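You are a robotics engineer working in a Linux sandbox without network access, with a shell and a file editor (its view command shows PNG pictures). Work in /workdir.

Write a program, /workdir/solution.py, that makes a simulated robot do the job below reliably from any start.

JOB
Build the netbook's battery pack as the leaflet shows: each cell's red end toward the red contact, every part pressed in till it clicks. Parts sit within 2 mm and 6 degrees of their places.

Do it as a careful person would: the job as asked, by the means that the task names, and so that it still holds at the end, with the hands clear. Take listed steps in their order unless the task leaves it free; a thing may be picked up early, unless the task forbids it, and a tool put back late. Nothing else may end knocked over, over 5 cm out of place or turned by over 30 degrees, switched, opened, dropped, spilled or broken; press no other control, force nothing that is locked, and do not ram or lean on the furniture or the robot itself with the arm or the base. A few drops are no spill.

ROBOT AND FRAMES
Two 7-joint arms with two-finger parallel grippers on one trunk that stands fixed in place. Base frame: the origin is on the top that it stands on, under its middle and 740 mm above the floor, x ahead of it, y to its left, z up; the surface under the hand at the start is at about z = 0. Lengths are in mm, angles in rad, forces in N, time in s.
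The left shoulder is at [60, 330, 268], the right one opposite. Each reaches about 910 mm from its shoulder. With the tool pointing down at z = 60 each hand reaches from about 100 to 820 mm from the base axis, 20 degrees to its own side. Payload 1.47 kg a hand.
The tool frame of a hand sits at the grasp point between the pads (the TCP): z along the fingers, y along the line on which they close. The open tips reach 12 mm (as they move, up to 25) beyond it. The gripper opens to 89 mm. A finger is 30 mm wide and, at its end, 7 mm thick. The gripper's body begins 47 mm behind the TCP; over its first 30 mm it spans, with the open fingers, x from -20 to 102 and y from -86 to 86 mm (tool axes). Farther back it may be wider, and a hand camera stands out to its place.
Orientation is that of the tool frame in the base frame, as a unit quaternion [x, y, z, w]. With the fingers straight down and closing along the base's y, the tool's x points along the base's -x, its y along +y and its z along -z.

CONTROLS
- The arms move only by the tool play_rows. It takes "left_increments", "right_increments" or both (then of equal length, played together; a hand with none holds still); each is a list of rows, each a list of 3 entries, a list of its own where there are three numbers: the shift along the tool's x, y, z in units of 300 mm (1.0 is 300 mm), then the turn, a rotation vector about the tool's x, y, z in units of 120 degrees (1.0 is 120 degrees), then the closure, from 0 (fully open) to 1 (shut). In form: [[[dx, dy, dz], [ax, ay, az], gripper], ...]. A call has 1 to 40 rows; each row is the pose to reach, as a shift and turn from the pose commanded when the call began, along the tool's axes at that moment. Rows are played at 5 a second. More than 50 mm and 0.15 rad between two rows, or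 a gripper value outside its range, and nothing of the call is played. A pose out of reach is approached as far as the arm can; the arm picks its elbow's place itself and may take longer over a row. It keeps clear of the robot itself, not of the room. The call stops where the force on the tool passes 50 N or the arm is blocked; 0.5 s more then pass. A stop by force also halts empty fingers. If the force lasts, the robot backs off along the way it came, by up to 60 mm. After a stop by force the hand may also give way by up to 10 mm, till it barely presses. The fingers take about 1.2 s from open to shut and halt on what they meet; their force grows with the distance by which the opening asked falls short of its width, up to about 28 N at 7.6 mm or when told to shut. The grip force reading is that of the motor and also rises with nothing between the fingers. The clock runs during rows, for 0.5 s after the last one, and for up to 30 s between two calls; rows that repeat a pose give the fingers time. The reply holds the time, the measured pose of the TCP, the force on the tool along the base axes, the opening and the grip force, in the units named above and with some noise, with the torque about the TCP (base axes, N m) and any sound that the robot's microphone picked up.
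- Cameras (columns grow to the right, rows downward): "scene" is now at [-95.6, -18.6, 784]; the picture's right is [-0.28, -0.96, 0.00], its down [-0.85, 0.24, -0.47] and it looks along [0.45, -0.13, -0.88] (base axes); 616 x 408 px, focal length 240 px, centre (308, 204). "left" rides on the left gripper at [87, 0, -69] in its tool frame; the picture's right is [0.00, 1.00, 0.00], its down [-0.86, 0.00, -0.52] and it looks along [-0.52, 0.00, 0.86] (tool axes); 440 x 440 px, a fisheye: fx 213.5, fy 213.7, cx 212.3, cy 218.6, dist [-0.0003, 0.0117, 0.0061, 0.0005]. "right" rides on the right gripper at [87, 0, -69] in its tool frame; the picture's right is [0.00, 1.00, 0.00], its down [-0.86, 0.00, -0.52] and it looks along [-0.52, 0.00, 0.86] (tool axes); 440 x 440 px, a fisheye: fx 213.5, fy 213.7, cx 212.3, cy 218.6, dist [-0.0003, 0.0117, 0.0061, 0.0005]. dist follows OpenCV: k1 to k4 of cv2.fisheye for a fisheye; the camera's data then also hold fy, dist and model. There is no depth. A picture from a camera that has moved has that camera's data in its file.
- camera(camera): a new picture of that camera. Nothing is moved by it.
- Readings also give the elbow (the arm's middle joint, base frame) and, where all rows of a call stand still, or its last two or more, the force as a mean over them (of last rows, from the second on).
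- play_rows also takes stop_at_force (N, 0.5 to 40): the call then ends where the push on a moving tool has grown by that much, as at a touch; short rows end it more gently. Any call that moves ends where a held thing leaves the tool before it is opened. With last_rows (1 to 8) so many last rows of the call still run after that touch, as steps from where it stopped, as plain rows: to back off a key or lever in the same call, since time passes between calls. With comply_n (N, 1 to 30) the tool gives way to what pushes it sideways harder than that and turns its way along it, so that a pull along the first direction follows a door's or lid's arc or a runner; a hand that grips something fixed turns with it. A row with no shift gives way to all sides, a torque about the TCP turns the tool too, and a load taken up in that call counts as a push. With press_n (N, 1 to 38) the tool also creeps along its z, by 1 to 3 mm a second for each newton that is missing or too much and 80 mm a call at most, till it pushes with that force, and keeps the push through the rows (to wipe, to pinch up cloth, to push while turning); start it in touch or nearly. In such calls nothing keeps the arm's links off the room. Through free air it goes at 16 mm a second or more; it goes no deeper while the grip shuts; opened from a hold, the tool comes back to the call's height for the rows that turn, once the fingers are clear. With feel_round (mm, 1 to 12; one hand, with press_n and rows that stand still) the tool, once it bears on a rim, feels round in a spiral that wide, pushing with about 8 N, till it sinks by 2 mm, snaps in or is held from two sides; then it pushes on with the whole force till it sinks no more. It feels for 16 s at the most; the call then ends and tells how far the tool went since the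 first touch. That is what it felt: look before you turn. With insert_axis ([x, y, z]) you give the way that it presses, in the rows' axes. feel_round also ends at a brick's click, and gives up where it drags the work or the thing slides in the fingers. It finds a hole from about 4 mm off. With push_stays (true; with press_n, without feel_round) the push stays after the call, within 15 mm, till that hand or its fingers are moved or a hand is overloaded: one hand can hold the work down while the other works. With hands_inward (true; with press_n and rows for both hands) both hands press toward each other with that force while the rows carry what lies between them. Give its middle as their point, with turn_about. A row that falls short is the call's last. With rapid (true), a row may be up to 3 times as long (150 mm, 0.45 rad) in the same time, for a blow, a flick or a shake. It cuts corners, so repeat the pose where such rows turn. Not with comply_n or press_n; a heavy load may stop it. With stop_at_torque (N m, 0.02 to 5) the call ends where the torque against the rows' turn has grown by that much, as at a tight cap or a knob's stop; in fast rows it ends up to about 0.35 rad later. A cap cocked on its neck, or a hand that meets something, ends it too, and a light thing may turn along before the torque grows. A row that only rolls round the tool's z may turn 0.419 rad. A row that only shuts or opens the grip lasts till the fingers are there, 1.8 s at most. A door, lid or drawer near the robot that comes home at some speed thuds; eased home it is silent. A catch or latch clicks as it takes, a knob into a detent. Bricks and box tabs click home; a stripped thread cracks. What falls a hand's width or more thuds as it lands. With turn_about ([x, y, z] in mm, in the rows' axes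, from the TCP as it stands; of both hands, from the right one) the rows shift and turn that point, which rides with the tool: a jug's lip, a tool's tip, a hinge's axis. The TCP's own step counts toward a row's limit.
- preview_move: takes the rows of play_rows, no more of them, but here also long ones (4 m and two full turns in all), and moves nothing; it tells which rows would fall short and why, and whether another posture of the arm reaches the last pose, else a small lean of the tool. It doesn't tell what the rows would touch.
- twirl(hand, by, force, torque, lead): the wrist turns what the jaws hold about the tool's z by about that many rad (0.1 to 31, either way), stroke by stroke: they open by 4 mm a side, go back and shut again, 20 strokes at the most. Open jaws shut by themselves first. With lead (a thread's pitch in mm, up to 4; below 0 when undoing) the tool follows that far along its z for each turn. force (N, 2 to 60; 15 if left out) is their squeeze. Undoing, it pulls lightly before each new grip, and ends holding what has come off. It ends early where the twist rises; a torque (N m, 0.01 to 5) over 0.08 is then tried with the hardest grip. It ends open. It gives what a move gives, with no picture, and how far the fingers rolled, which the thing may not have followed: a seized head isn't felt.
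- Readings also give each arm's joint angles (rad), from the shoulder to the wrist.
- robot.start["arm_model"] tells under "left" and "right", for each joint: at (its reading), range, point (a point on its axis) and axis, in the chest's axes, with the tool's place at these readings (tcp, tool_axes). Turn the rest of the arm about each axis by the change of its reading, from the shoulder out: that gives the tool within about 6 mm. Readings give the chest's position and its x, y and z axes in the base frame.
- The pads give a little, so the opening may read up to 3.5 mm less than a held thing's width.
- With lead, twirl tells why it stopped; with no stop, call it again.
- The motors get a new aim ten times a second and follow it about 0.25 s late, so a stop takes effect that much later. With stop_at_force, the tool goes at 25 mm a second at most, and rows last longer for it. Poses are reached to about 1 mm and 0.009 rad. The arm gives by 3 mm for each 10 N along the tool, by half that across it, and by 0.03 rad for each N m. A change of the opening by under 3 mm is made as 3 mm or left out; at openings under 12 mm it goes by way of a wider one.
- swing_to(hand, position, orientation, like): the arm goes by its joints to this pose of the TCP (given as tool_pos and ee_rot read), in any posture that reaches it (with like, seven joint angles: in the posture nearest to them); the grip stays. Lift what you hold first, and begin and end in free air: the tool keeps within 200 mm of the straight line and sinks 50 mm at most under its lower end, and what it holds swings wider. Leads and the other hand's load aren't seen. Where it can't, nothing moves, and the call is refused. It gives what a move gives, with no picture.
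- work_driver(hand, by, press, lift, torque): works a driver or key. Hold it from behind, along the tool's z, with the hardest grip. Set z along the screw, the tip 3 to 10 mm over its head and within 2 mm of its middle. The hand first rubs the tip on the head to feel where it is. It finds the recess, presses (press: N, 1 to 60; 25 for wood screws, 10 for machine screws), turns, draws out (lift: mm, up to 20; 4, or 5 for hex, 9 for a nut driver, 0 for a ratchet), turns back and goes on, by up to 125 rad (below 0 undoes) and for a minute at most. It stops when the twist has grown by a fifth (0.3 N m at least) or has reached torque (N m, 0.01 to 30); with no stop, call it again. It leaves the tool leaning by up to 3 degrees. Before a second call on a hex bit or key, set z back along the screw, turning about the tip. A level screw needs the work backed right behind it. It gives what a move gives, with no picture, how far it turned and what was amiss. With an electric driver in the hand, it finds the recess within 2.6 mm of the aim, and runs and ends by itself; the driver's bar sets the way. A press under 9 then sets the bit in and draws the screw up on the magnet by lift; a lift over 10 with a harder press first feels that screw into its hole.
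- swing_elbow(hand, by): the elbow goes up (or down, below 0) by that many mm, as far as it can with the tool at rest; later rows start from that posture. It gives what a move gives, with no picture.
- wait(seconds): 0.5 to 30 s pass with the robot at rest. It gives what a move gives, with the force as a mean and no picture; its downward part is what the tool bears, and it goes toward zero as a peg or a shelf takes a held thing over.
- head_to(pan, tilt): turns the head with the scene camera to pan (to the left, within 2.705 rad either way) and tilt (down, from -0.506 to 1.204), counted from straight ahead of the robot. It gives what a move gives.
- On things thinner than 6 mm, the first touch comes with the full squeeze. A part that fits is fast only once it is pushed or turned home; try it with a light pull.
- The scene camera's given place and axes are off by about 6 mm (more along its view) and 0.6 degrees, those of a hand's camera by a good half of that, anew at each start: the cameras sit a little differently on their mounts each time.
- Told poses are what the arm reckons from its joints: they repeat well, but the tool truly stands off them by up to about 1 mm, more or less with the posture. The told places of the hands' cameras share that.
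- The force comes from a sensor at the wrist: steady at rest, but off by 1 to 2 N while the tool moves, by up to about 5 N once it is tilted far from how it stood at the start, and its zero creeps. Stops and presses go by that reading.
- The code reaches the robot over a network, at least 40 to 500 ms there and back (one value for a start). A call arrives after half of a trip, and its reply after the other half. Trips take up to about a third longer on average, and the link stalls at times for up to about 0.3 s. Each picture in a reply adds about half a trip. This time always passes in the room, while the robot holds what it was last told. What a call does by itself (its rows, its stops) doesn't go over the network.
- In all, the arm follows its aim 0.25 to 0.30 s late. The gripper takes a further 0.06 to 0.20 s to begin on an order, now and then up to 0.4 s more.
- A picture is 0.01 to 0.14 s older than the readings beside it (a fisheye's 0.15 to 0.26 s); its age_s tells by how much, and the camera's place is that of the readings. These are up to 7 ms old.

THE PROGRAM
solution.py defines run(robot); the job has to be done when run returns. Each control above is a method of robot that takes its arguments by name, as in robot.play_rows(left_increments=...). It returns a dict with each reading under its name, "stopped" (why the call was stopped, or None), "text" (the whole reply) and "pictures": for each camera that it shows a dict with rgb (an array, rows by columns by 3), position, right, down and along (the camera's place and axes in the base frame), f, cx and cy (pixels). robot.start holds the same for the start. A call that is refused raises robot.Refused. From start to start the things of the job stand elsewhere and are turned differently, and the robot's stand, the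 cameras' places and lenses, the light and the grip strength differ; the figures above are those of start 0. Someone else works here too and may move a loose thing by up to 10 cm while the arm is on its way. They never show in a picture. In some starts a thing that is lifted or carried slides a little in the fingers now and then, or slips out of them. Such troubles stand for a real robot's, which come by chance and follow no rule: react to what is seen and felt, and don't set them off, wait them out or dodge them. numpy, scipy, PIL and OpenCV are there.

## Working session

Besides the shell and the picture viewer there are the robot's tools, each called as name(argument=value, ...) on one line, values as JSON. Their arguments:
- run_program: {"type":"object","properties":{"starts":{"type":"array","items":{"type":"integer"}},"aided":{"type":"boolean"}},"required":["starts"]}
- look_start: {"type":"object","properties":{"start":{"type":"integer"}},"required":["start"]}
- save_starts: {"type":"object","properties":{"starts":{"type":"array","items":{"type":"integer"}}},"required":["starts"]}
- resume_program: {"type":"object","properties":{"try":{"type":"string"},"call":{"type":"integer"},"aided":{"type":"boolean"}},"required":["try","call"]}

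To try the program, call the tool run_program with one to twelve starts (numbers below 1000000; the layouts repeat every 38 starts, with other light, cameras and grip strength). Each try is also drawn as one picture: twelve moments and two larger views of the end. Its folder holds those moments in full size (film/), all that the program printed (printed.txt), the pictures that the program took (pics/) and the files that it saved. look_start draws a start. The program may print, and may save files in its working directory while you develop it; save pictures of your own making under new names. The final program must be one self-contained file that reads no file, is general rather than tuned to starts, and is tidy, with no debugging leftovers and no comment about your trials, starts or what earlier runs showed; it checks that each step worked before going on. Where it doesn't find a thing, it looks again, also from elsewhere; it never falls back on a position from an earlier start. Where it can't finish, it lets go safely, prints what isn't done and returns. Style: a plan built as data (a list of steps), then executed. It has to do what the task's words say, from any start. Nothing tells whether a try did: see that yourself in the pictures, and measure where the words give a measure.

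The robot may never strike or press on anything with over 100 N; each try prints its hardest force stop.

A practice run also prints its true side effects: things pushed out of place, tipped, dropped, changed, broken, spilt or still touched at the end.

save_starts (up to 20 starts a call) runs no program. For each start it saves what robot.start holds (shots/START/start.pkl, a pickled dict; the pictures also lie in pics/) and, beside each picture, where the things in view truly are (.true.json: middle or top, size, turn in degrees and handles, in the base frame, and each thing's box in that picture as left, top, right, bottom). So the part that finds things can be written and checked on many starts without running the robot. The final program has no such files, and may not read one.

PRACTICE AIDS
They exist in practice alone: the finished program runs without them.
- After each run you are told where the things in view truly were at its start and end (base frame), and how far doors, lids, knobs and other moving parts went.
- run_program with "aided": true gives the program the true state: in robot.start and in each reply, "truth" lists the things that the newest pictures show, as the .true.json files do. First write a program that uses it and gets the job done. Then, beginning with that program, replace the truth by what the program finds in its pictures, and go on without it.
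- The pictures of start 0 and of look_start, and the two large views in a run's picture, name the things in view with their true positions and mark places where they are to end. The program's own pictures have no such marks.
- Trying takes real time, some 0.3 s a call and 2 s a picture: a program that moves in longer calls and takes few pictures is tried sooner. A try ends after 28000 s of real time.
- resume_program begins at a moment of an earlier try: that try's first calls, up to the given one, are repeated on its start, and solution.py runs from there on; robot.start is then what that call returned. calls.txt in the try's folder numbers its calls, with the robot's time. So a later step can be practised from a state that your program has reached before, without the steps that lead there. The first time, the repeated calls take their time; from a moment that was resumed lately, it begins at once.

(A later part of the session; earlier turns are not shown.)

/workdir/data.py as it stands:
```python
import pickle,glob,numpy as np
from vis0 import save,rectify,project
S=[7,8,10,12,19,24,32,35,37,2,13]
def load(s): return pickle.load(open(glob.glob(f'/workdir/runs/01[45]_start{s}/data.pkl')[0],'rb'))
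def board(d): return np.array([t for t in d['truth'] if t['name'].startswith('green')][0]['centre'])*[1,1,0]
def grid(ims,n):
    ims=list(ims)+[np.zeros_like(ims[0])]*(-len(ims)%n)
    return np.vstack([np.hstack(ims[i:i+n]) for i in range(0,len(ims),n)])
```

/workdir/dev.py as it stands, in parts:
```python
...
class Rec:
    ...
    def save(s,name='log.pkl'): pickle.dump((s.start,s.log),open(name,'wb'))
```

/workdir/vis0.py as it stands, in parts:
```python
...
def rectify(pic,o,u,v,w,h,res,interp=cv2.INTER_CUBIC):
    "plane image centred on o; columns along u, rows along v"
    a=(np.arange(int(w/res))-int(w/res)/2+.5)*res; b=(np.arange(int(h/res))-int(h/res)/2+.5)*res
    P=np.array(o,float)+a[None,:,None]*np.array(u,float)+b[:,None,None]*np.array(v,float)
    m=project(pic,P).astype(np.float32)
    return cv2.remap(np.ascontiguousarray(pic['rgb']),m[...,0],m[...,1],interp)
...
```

View /workdir/pics/a.png

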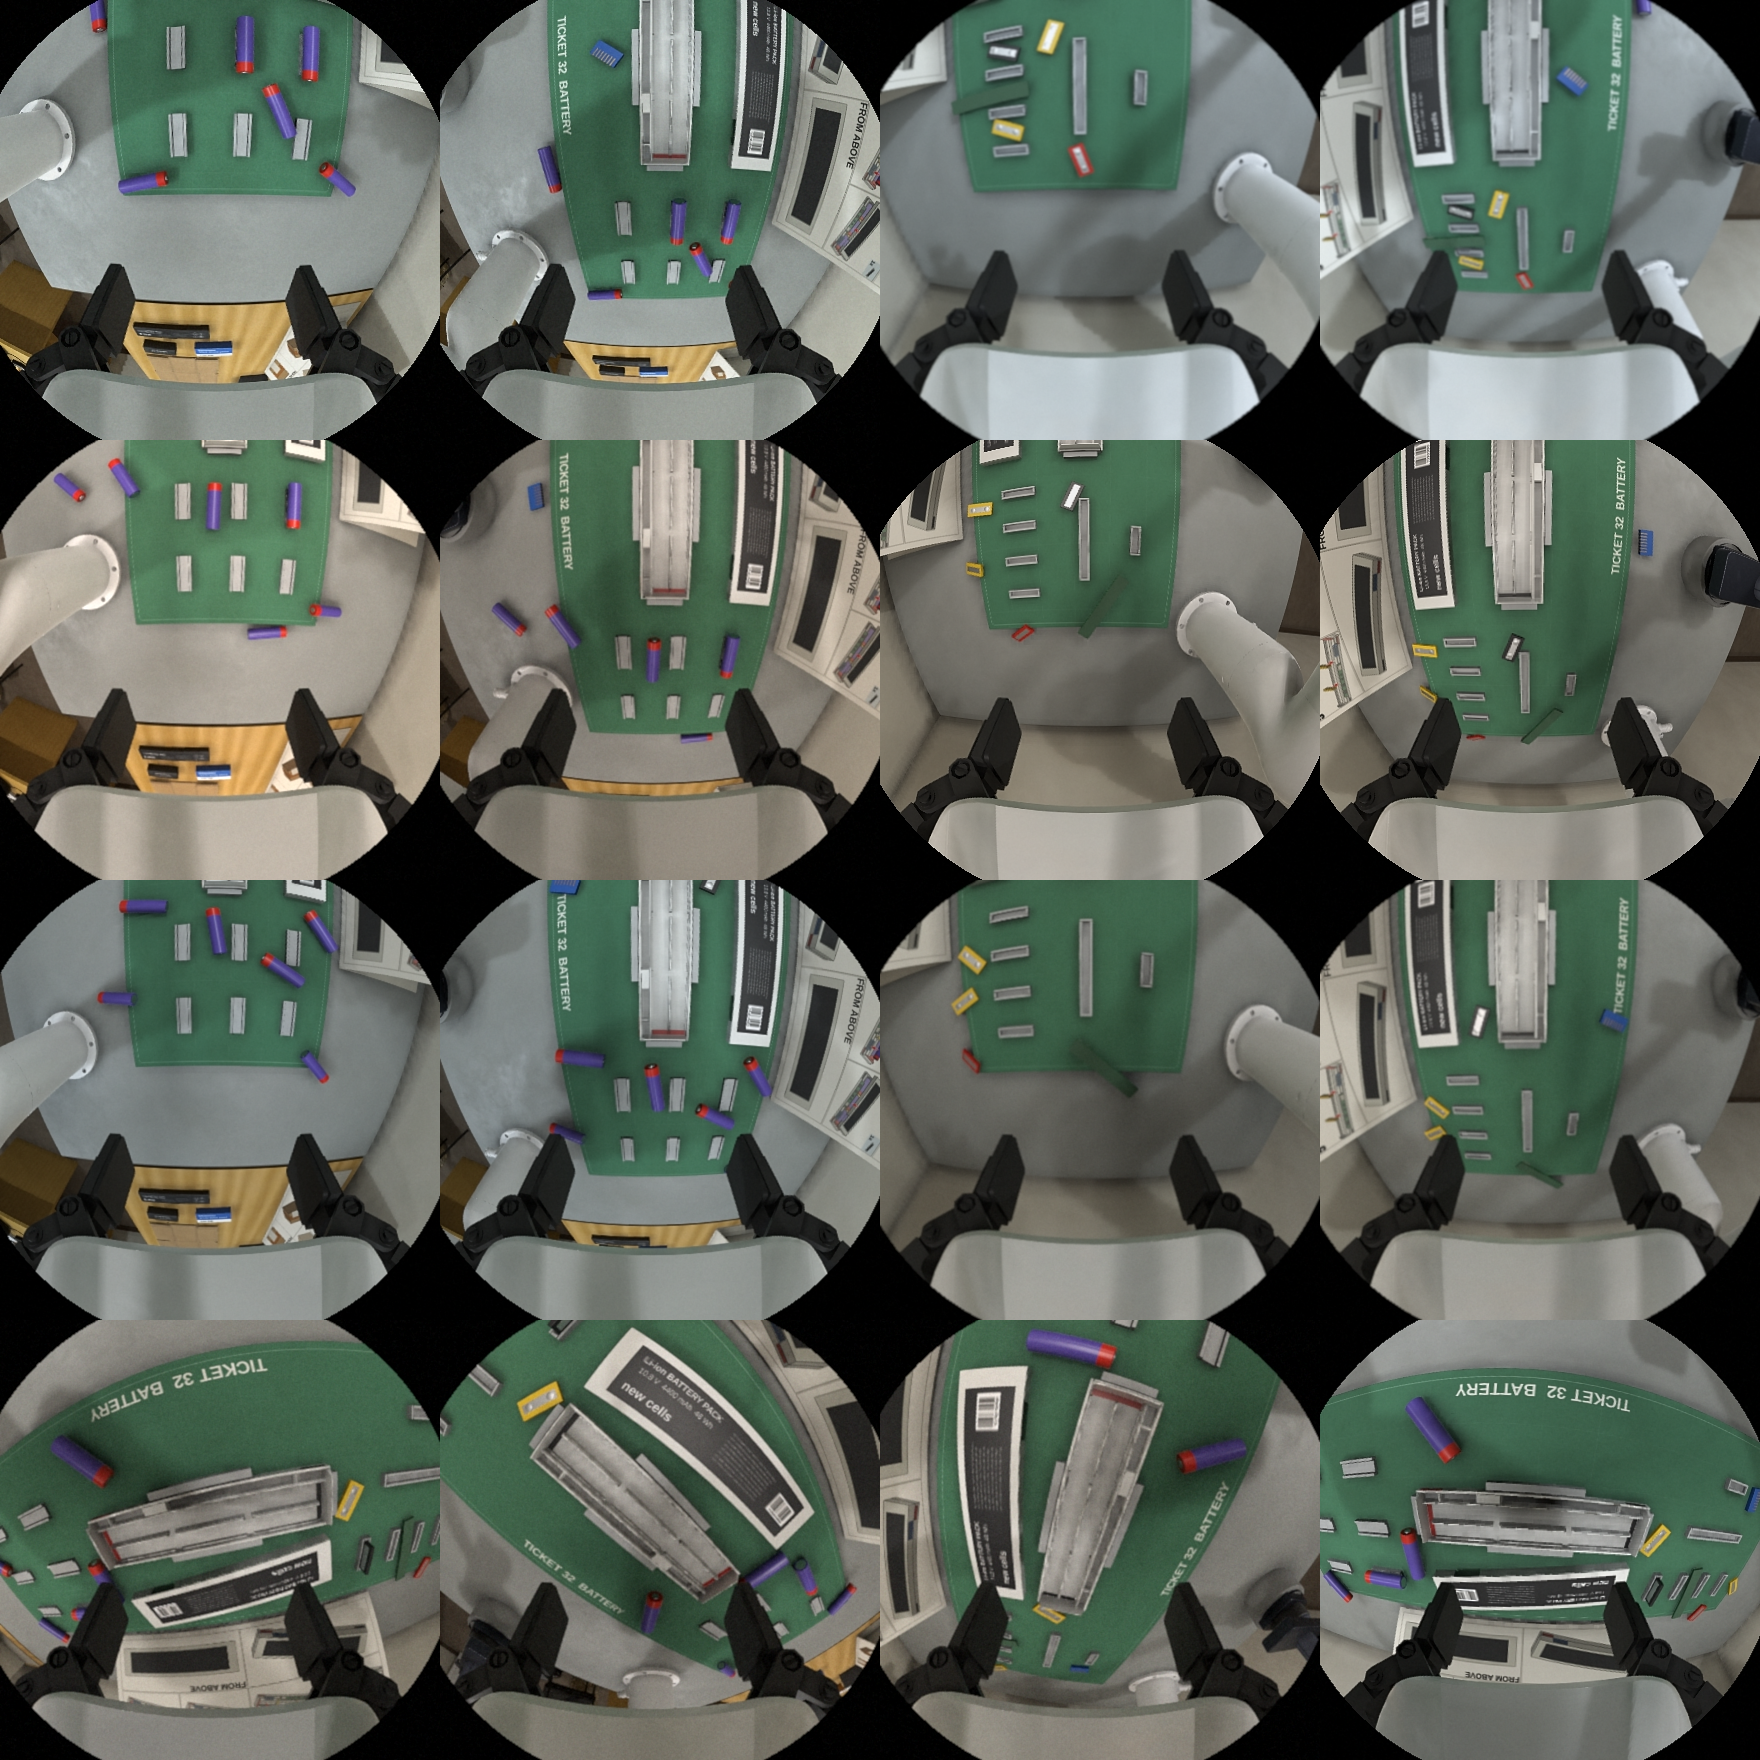

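View /workdir/pics/b.png

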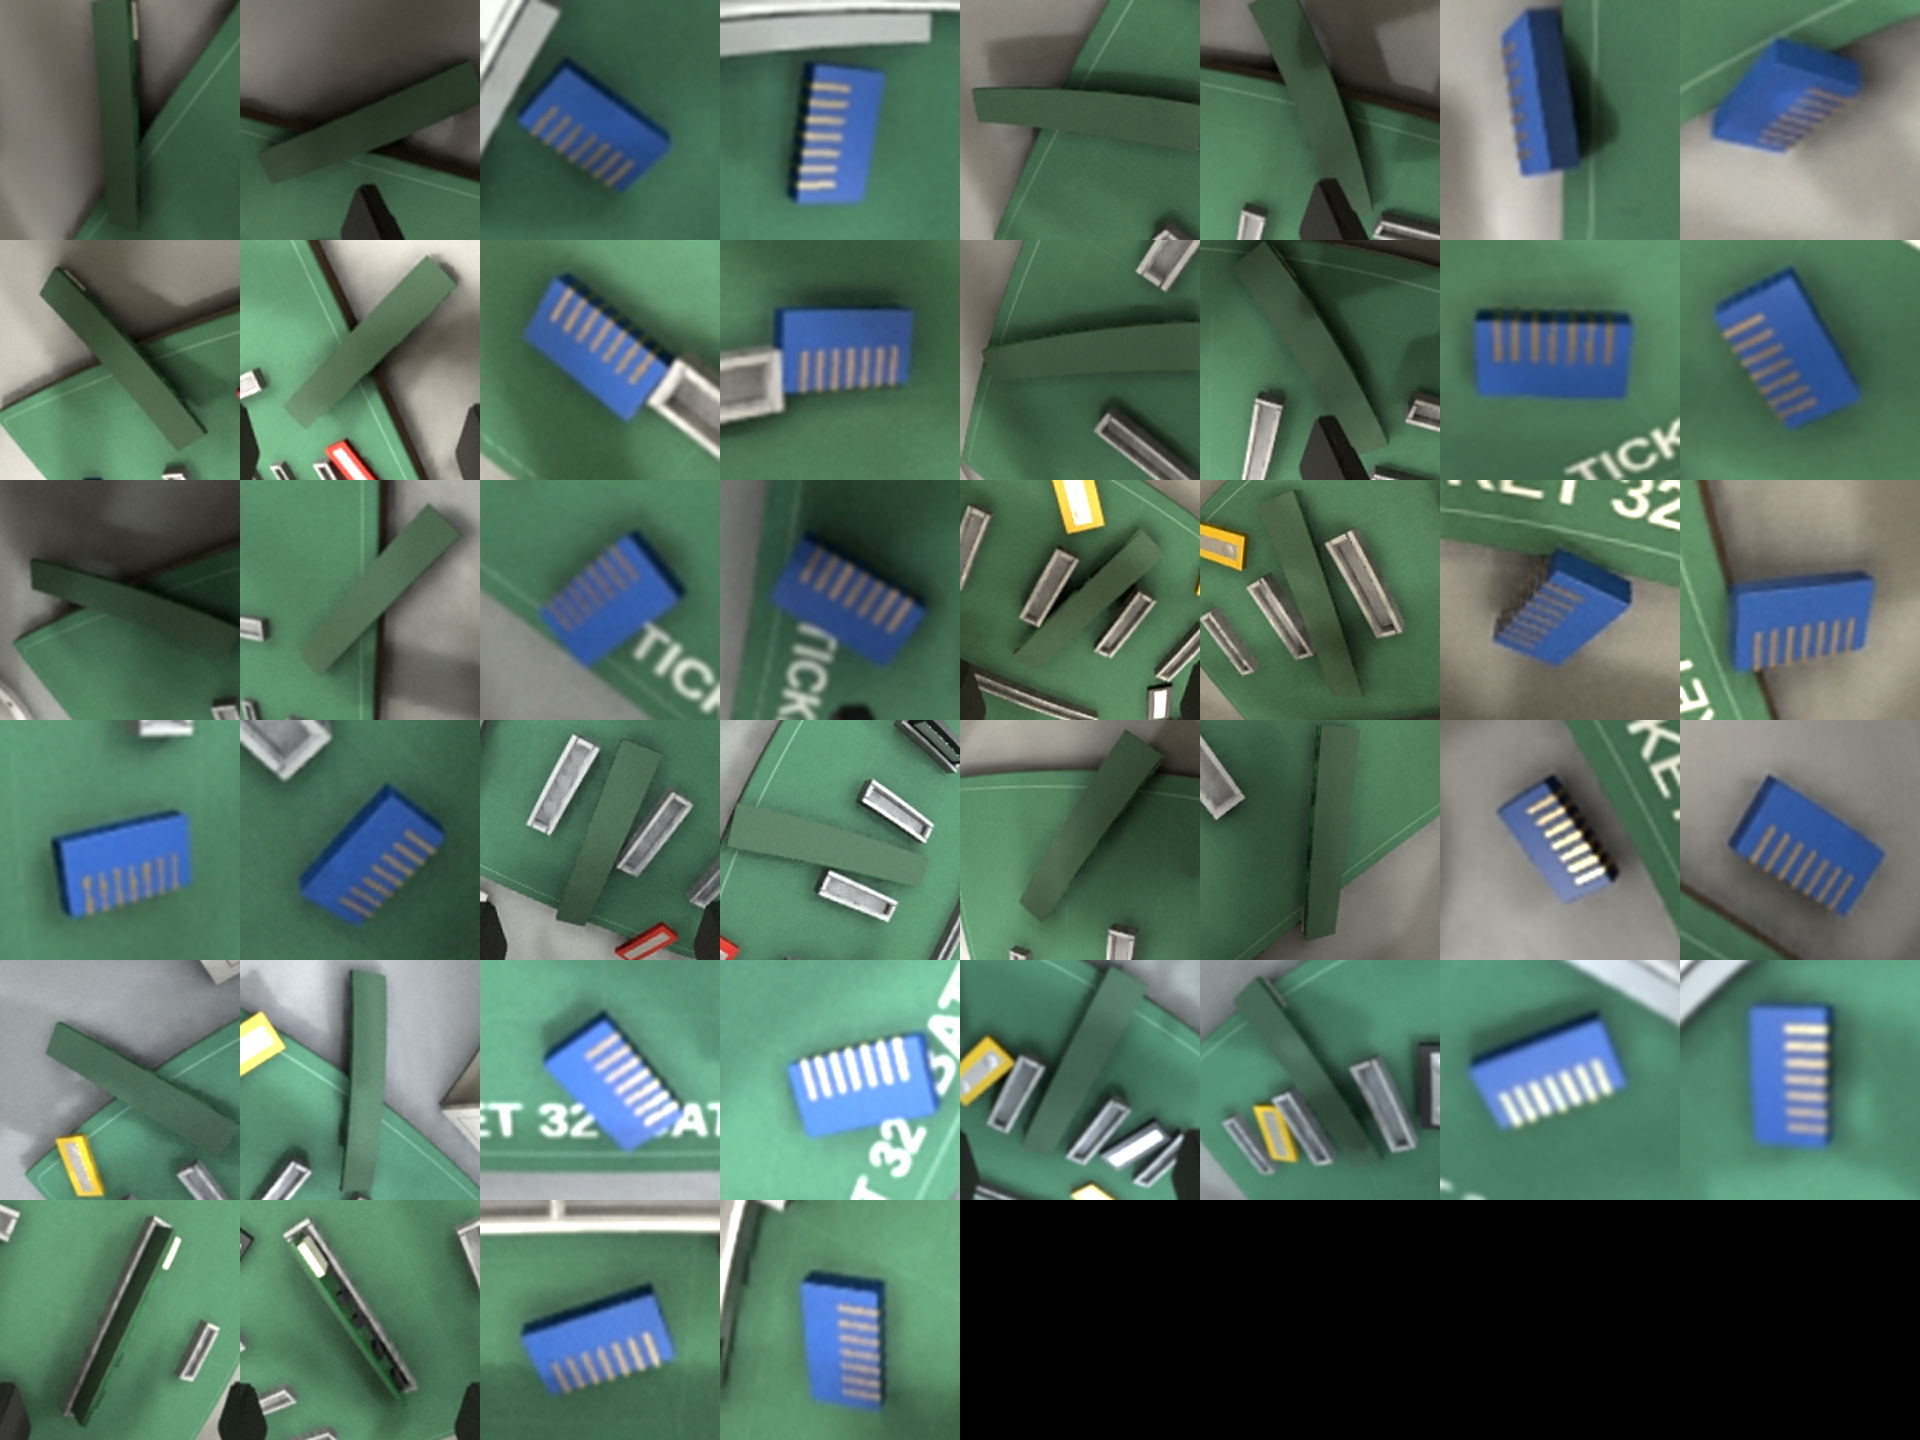

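```bash
cd /workdir && cat > t3.py <<'E'
from data import *
import cv2
ims=[]
for s in S:
    d=load(s); b=board(d); t=[t for t in d['truth'] if t['name'].startswith('prot')][0]
    for x in d['shots']:
        if x['tag'].startswith('prot') or (x['tag']=='survey330' and x['side']=='left'):
            pic=x['picture']; c=np.array(t['centre'])+[0,0,3]; a=np.radians(t['yaw']); u=np.array([np.cos(a),np.sin(a),0]); v=np.array([np.sin(a),-np.cos(a),0])
            im=rectify(pic,c,u,v,150,60,.75).astype(np.float32)
            allp=rectify(pic,b+[0,0,12],(1,0,0),(0,1,0),280,740,4).reshape(-1,3).astype(float); m=allp[(allp[:,1]>1.25*allp[:,0])&(allp[:,1]>1.1*allp[:,2])&(allp[:,1]>20)]
            mat=np.median(m/m[:,1:2],0)*np.median(m[:,1])
            n=cv2.GaussianBlur(im,(0,0),1)/mat*[60,95,72]
            L=np.log(n+2); f=np.dstack([128+600*(L[...,0]-L[...,2]+.18)]*3); g=np.dstack([255-500*(L[...,1]-.5*L[...,0]-.5*L[...,2])]*3)
            ims.append(np.clip(np.hstack([n*1.5,f,g]),0,255).astype(np.uint8))
            p=n[33:47,60:140].reshape(-1,3).mean(0); print(s,x['tag'][:6],mat.round(),p.round(),(np.log(p[0]/p[2])+.18).round(2),np.log(p[1]/np.sqrt(p[0]*p[2])).round(2))
save('pics/a.png',grid(ims,3))
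E
python3 t3.py
```

```text
7 survey [60. 92. 69.] [45. 62. 46.] 0.15 0.3
7 protec [47. 72. 53.] [44. 61. 45.] 0.16 0.32
7 protec [57. 87. 65.] [30. 42. 30.] 0.18 0.34
8 survey [ 69. 106.  80.] [54. 75. 57.] 0.13 0.29
8 protec [56. 86. 64.] [51. 70. 54.] 0.13 0.29
8 protec [ 69. 104.  79.] [40. 55. 42.] 0.13 0.3
10 survey [ 76. 118.  88.] [50. 69. 53.] 0.14 0.29
10 protec [ 81. 123.  92.] [39. 52. 39.] 0.17 0.29
10 protec [ 92. 136. 104.] [38. 54. 40.] 0.14 0.32
12 survey [ 75. 114.  85.] [58. 79. 61.] 0.12 0.29
12 protec [52. 80. 59.] [53. 73. 56.] 0.13 0.3
12 protec [ 76. 115.  86.] [37. 52. 39.] 0.13 0.3
19 survey [58. 92. 69.] [47. 64. 49.] 0.14 0.29
19 protec [59. 93. 70.] [35. 48. 36.] 0.14 0.32
19 protec [ 69. 105.  80.] [53. 74. 56.] 0.11 0.31
24 survey [61. 92. 65.] [65. 89. 69.] 0.12 0.28
24 protec [62. 92. 66.] [48. 66. 50.] 0.14 0.3
24 protec [53. 79. 55.] [57. 78. 59.] 0.14 0.3
32 survey [ 65. 104.  80.] [61. 84. 65.] 0.11 0.29
32 protec [52. 84. 65.] [61. 84. 65.] 0.12 0.29
32 protec [ 70. 111.  86.] [60. 82. 64.] 0.11 0.29
35 survey [ 66. 102.  76.] [50. 69. 53.] 0.14 0.29
35 protec [ 74. 113.  85.] [39. 54. 41.] 0.14 0.3
35 protec [52. 81. 60.] [48. 66. 50.] 0.14 0.3
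37 survey [ 78. 126. 103.] [65. 82. 67.] 0.15 0.22
37 protec [ 63. 101.  82.] [54. 73. 56.] 0.14 0.29
37 protec [ 81. 127. 105.] [50. 71. 54.] 0.11 0.31
2 survey [ 66. 111.  90.] [60. 82. 63.] 0.13 0.28
2 protec [ 60. 100.  82.] [50. 69. 53.] 0.12 0.3
2 protec [56. 94. 76.] [49. 67. 50.] 0.15 0.3
13 survey [ 64. 101.  76.] [66. 77. 67.] 0.16 0.15
13 protec [ 68. 107.  80.] [29. 41. 30.] 0.15 0.35
13 protec [62. 98. 74.] [37. 51. 40.] 0.11 0.28
```

View /workdir/pics/a.png

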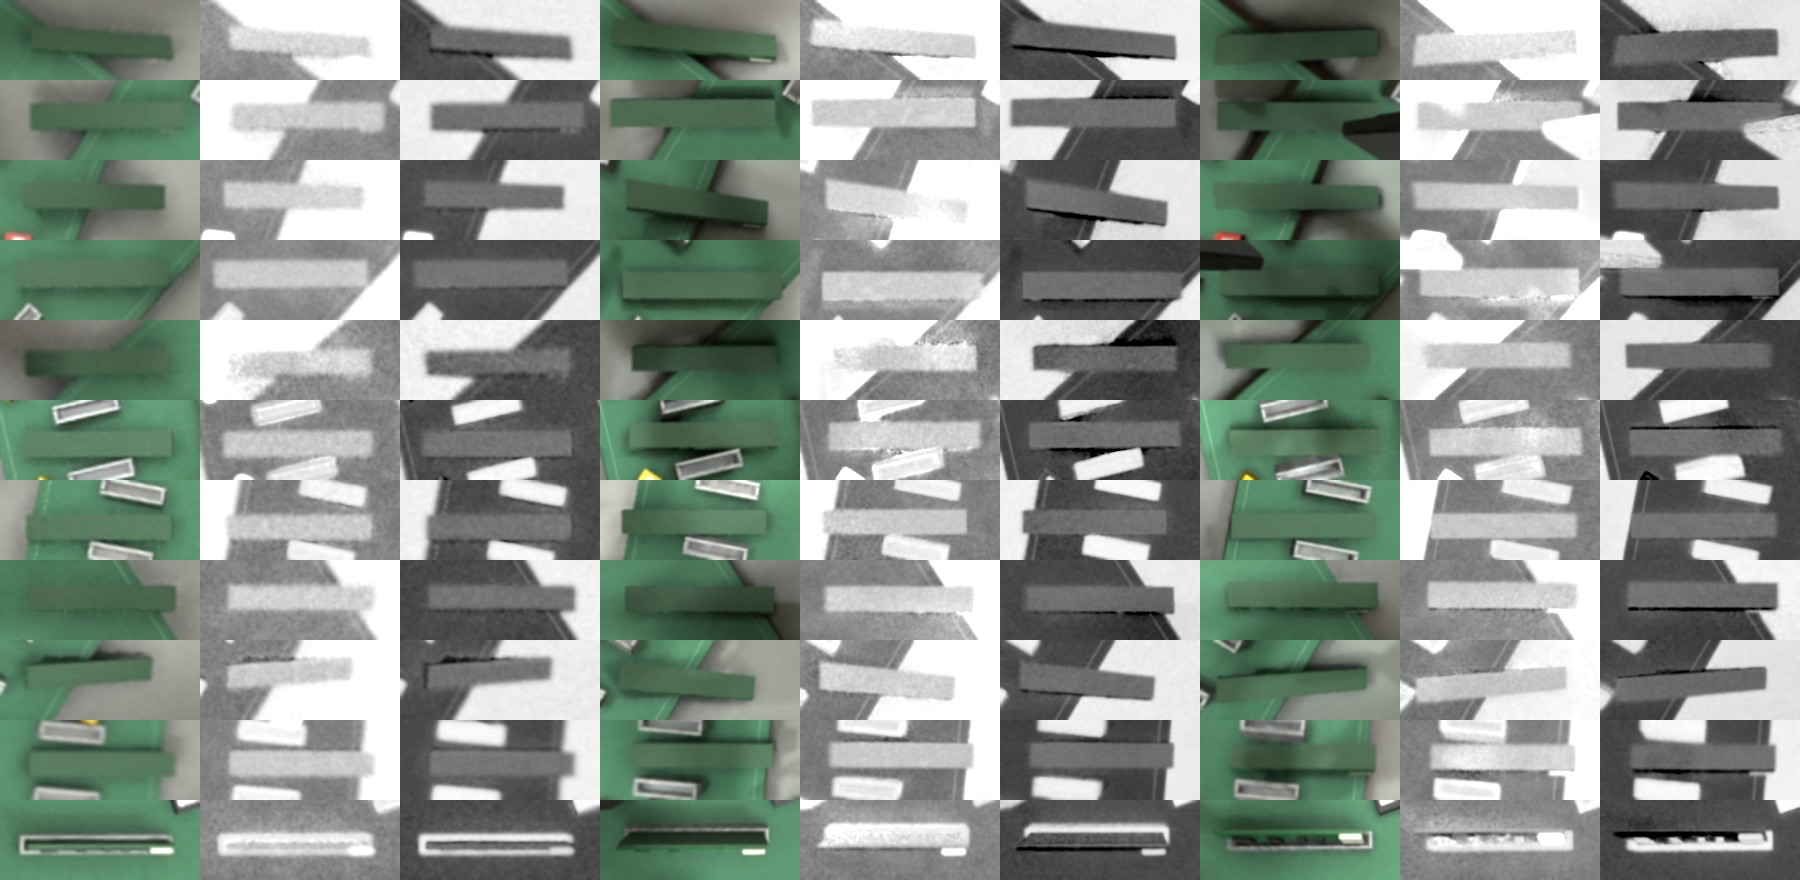

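```bash
cd /workdir && cat > t3.py <<'E'
from data import *
import cv2
def norm_(pic):
    a=pic['rgb'][:330].reshape(-1,3).astype(float); m=a[(a[:,1]>1.25*a[:,0])&(a[:,1]>1.1*a[:,2])&(a[:,1]>20)]
    return pic['rgb']/(np.median(m/m[:,1:2],0)*np.median(m[:,1]))*[60,95,72]
P=[]
for s in S:
    for x in load(s)['shots']:
        if '|' in x['tag']:
            n=cv2.GaussianBlur(norm_(x['picture']),(0,0),.7)[20:250,60:380].reshape(-1,3); P.append(n[n.sum(1)>45][::2])
P=np.vstack(P); c=P/P.sum(1,keepdims=True)
def hist(u,v,ur,vr,tick):
    H=np.histogram2d(v,u,bins=600,range=[vr,ur])[0]
    C=np.dstack([np.histogram2d(v,u,bins=600,range=[vr,ur],weights=P[:,k])[0]/np.maximum(H,1) for k in range(3)])
    im=np.clip(C/np.maximum(C.max(2,keepdims=True),1)*255*np.clip(np.log1p(H)/6,0,1)[...,None],0,255).astype(np.uint8)[::-1].copy()
    for t in np.arange(-1,1,tick):
        x=int((t-ur[0])/(ur[1]-ur[0])*600); y=599-int((t-vr[0])/(vr[1]-vr[0])*600)
        cv2.line(im,(x,590),(x,599),(255,255,255)); cv2.putText(im,f'{t:.2f}',(x-15,585),0,.4,(255,255,255)); cv2.line(im,(0,y),(9,y),(255,255,255)); cv2.putText(im,f'{t:.2f}',(12,y+4),0,.4,(255,255,255))
    return im
warm=c[:,0]-c[:,2]; green=c[:,1]-(c[:,0]+c[:,2])/2
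save('pics/a.png',np.hstack([hist(warm,green,(-.6,.8),(-.4,.5),.1),hist(warm,green,(-.15,.15),(-.05,.35),.05),hist(P[:,1]/1000,green,(0,.3),(-.05,.35),.05)]))
E
python3 t3.py
```

```text
(no output)
```

View /workdir/pics/a.png

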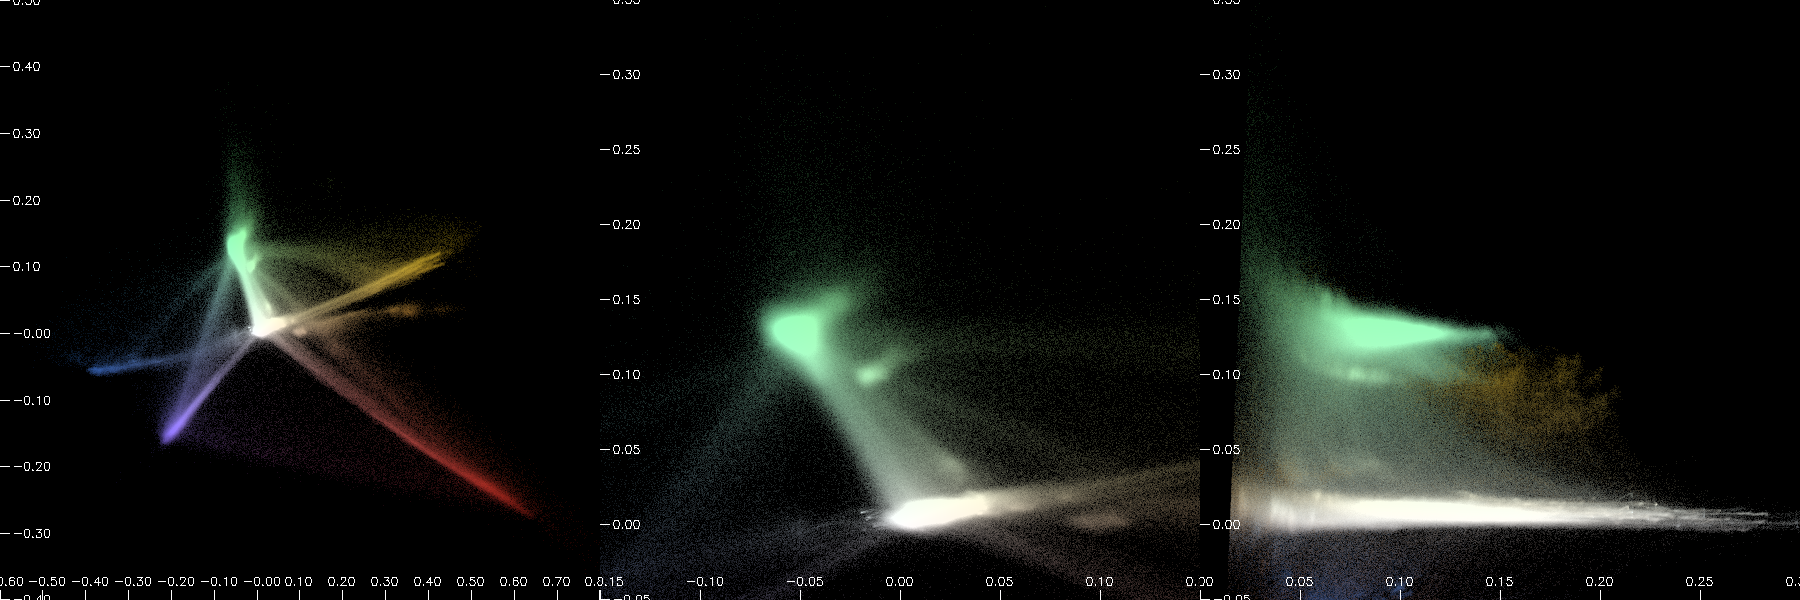

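```bash
cd /workdir && ls && cat build.sh && wc -l src/*
```

```text
__pycache__
build.sh
calib0.py
calib1.py
data.py
dev.py
fake.py
fit0.py
lib0.py
pack.py
pics
runs
shots
show0.py
solution.py
src
start0
summ.py
t1.py
t2.py
t3.py
vis0.py
#!/bin/bash
cd /workdir && python3 - <<'P'
import glob
open('pack.py','w').write('\n\n'.join(open(f).read().rstrip('\n')+'\n' for f in sorted(glob.glob('src/*.py'))))
P
  115 src/10_geometry.py
   47 src/20_things.py
    5 src/30_vision.py
  130 src/40_arm.py
  133 src/50_rig.py
  430 total
```

```bash
cd /workdir && cat src/10_geometry.py src/20_things.py src/30_vision.py
```

```text
"""Builds the netbook's battery pack.

Poses are 4x4 matrices in the robot's base frame, in mm. A box is the matrix that maps the cube
[-1, 1]^3 onto it, so that it can be carried along by a pose like any other frame.
"""
import itertools
from dataclasses import dataclass, field

import cv2
import numpy as np
from numpy import radians
from numpy.linalg import inv, norm
from scipy.spatial import ConvexHull
from scipy.spatial.transform import Rotation

X, Y, Z = np.eye(3)


class Setback(Exception):
    """Something did not go as planned; the step may be tried again."""


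# ---------------------------------------------------------------------------------- geometry

def pose(shift=(0, 0, 0), turn=(0, 0, 0)):
    """Poses from shifts and rotation vectors."""
    shift, turn = np.broadcast_arrays(np.asarray(shift, float), np.asarray(turn, float))
    out = np.tile(np.eye(4), shift.shape[:-1] + (1, 1))
    out[..., :3, :3] = Rotation.from_rotvec(turn.reshape(-1, 3).copy()).as_matrix().reshape(shift.shape + (3,))
    out[..., :3, 3] = shift
    return out


def spin(axis, degrees):
    return pose(turn=np.multiply.outer(radians(degrees), axis))


def frame(x, z, at=(0, 0, 0)):
    """Poses whose z axis lies along z, and whose x axis lies as near to x as it can."""
    x, z, at = np.broadcast_arrays(x, unit(z), at)
    y = unit(np.cross(z, x))
    out = pose(at)
    out[..., :3, :3] = np.stack([np.cross(y, z), y, z], -1)
    return out


def unit(v):
    return v / np.maximum(norm(v, axis=-1, keepdims=True), 1e-9)


def place(T):
    return T[..., :3, 3]


def carry(T, points):
    return points @ T[:3, :3].T + T[:3, 3]


def turn_of(T):
    return Rotation.from_matrix(T[:3, :3]).as_rotvec()


def offset(a, b):
    """The shift and the turn, along the base's axes, that take pose a to pose b."""
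    return np.r_[place(b) - place(a), turn_of(b @ inv(a))]


def moved(T, by):
    """Pose T after such a shift and turn."""
    return pose(place(T) + by[:3], by[3:]) @ pose(-place(T)) @ T


def box(x0, x1, y0, y1, z0, z1):
    out = np.diag([abs(x1 - x0) / 2, abs(y1 - y0) / 2, abs(z1 - z0) / 2, 1])
    out[:3, 3] = (x0 + x1) / 2, (y0 + y1) / 2, (z0 + z1) / 2
    return out


def block(size, at=(0, 0, 0)):
    return pose(at) @ np.diag([*np.divide(size, 2), 1])


def corners(b):
    return carry(b, np.array(list(itertools.product((-1., 1.), repeat=3))))


def clearance(a, b, enough=20.):
    """The least gap between the boxes a (..., n) and b (..., m), counted up to `enough`."""
    size_a, size_b = norm(a[..., :3, :3], axis=-2), norm(b[..., :3, :3], axis=-2)
    axes_a, axes_b = a[..., :3, :3] / size_a[..., None, :], b[..., :3, :3] / size_b[..., None, :]
    apart = place(a)[..., :, None, :] - place(b)[..., None, :, :]
    local = np.einsum('...nmi,...mij->...nmj', apart, axes_b)
    gap = norm(np.maximum(abs(local) - size_b[..., None, :, :], 0), axis=-1) - norm(size_a, axis=-1)[..., None]
    near = np.nonzero(gap < enough)
    ea, eb = (np.broadcast_to(e, gap.shape + (3, 3))[near].swapaxes(1, 2)
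              for e in (a[..., :, None, :3, :3], b[..., None, :, :3, :3]))
    ways = unit(np.concatenate([ea, eb, np.cross(ea[:, :, None], eb[:, None]).reshape(-1, 9, 3)], 1))
    spans = abs(ways @ np.concatenate([ea, eb], 1).swapaxes(1, 2)).sum(-1)
    splits = abs(ways @ apart[near][..., None])[..., 0] - spans
    gap[near] = np.where(spans > 1e-3, splits, -np.inf).max(-1)
    return np.minimum(gap.min((-1, -2)), enough)


def crosses(starts, ends, boxes):
    """Which of the line segments pass through one of the boxes."""
    into = inv(boxes)
    a, b = (np.einsum('mij,...j->...mi', into[:, :3, :3], p) + into[:, :3, 3] for p in (starts, ends))
    way = np.where(abs(b - a) < 1e-9, 1e-9, b - a)
    low, high = (-1 - a) / way, (1 - a) / way
    enter, leave = np.minimum(low, high).max(-1), np.maximum(low, high).min(-1)
    return ((enter < leave) & (leave > 0) & (enter < 1)).any(-1)


def ramp(value, low, high):
    return np.clip((value - low) / (high - low), 0, 1)
# ------------------------------------------------------------------------------------ things

@dataclass(eq=False)
class Kind:
    name: str
    size: tuple

    @property
    def box(self):
        return block(self.size)


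@dataclass(eq=False)
class Thing:
    kind: Kind
    pose: np.ndarray

    @property
    def box(self):
        return self.pose @ self.kind.box


BOARD_TOP = 12.
HOLDERS = np.array([block((47, 14, 8), (75, y, 16)) for y in (170, 220, 270, 320)]
                   + [block((14, 116, 8), (-15, 245, 16)), block((14, 40, 8), (-90, 245, 16))]
                   + [block((22, 45, 8), (x, y, 16)) for x in (84, 9, -66) for y in (-195, -305)])
NEST = np.array([box(-10 + s * 30, -10 + s * 38, -45, 45, 12, 20) for s in (1, -1)]
                + [box(-32, 12, s * 117, s * 125, 12, 20) for s in (1, -1)])
ROOM = np.array([box(-900, 900, -1500, 1500, -100, 0), box(-150, 150, -380, 380, 0, BOARD_TOP),
                 pose((165, 0, 0)) @ spin(Y, 20) @ box(0, 100, -290, 290, 0, 290),     # the leaflet
                 box(380, 500, -1500, 1500, 0, 1500), box(-900, 900, 628, 700, 0, 1500),  # the walls
                 box(-900, 900, -900, -630, 0, 280)])                                  # the next bench
POLE = box(-130, 55, -55, 55, 0, 900)
SHELL = np.array([box(-29, 29, -116, 116, 12, 23)] + [box(-29, 29, s * 110.5, s * 116, 12, 34) for s in (1, -1)])


class Bench:
    def __init__(self):
        self.board = self.shell = None
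        self.things = []

    def boxes(self, but=()):
        loose = [t.box for t in self.things if t not in but]
        return np.array([*self.board @ ROOM, *self.board @ HOLDERS, *self.board @ NEST, *self.shell @ SHELL, POLE, *loose])

    def parking(self, arm):
        return frame(X, -Z, carry(self.board, np.array([50, np.sign(arm.shoulder[1]) * 370, 230])))
# ------------------------------------------------------------------------------------ seeing

class Shot:
    def __init__(self, picture, cover=None, mount=np.eye(4), balance=np.ones(3)):
        self.picture, self.cover = picture, cover
```

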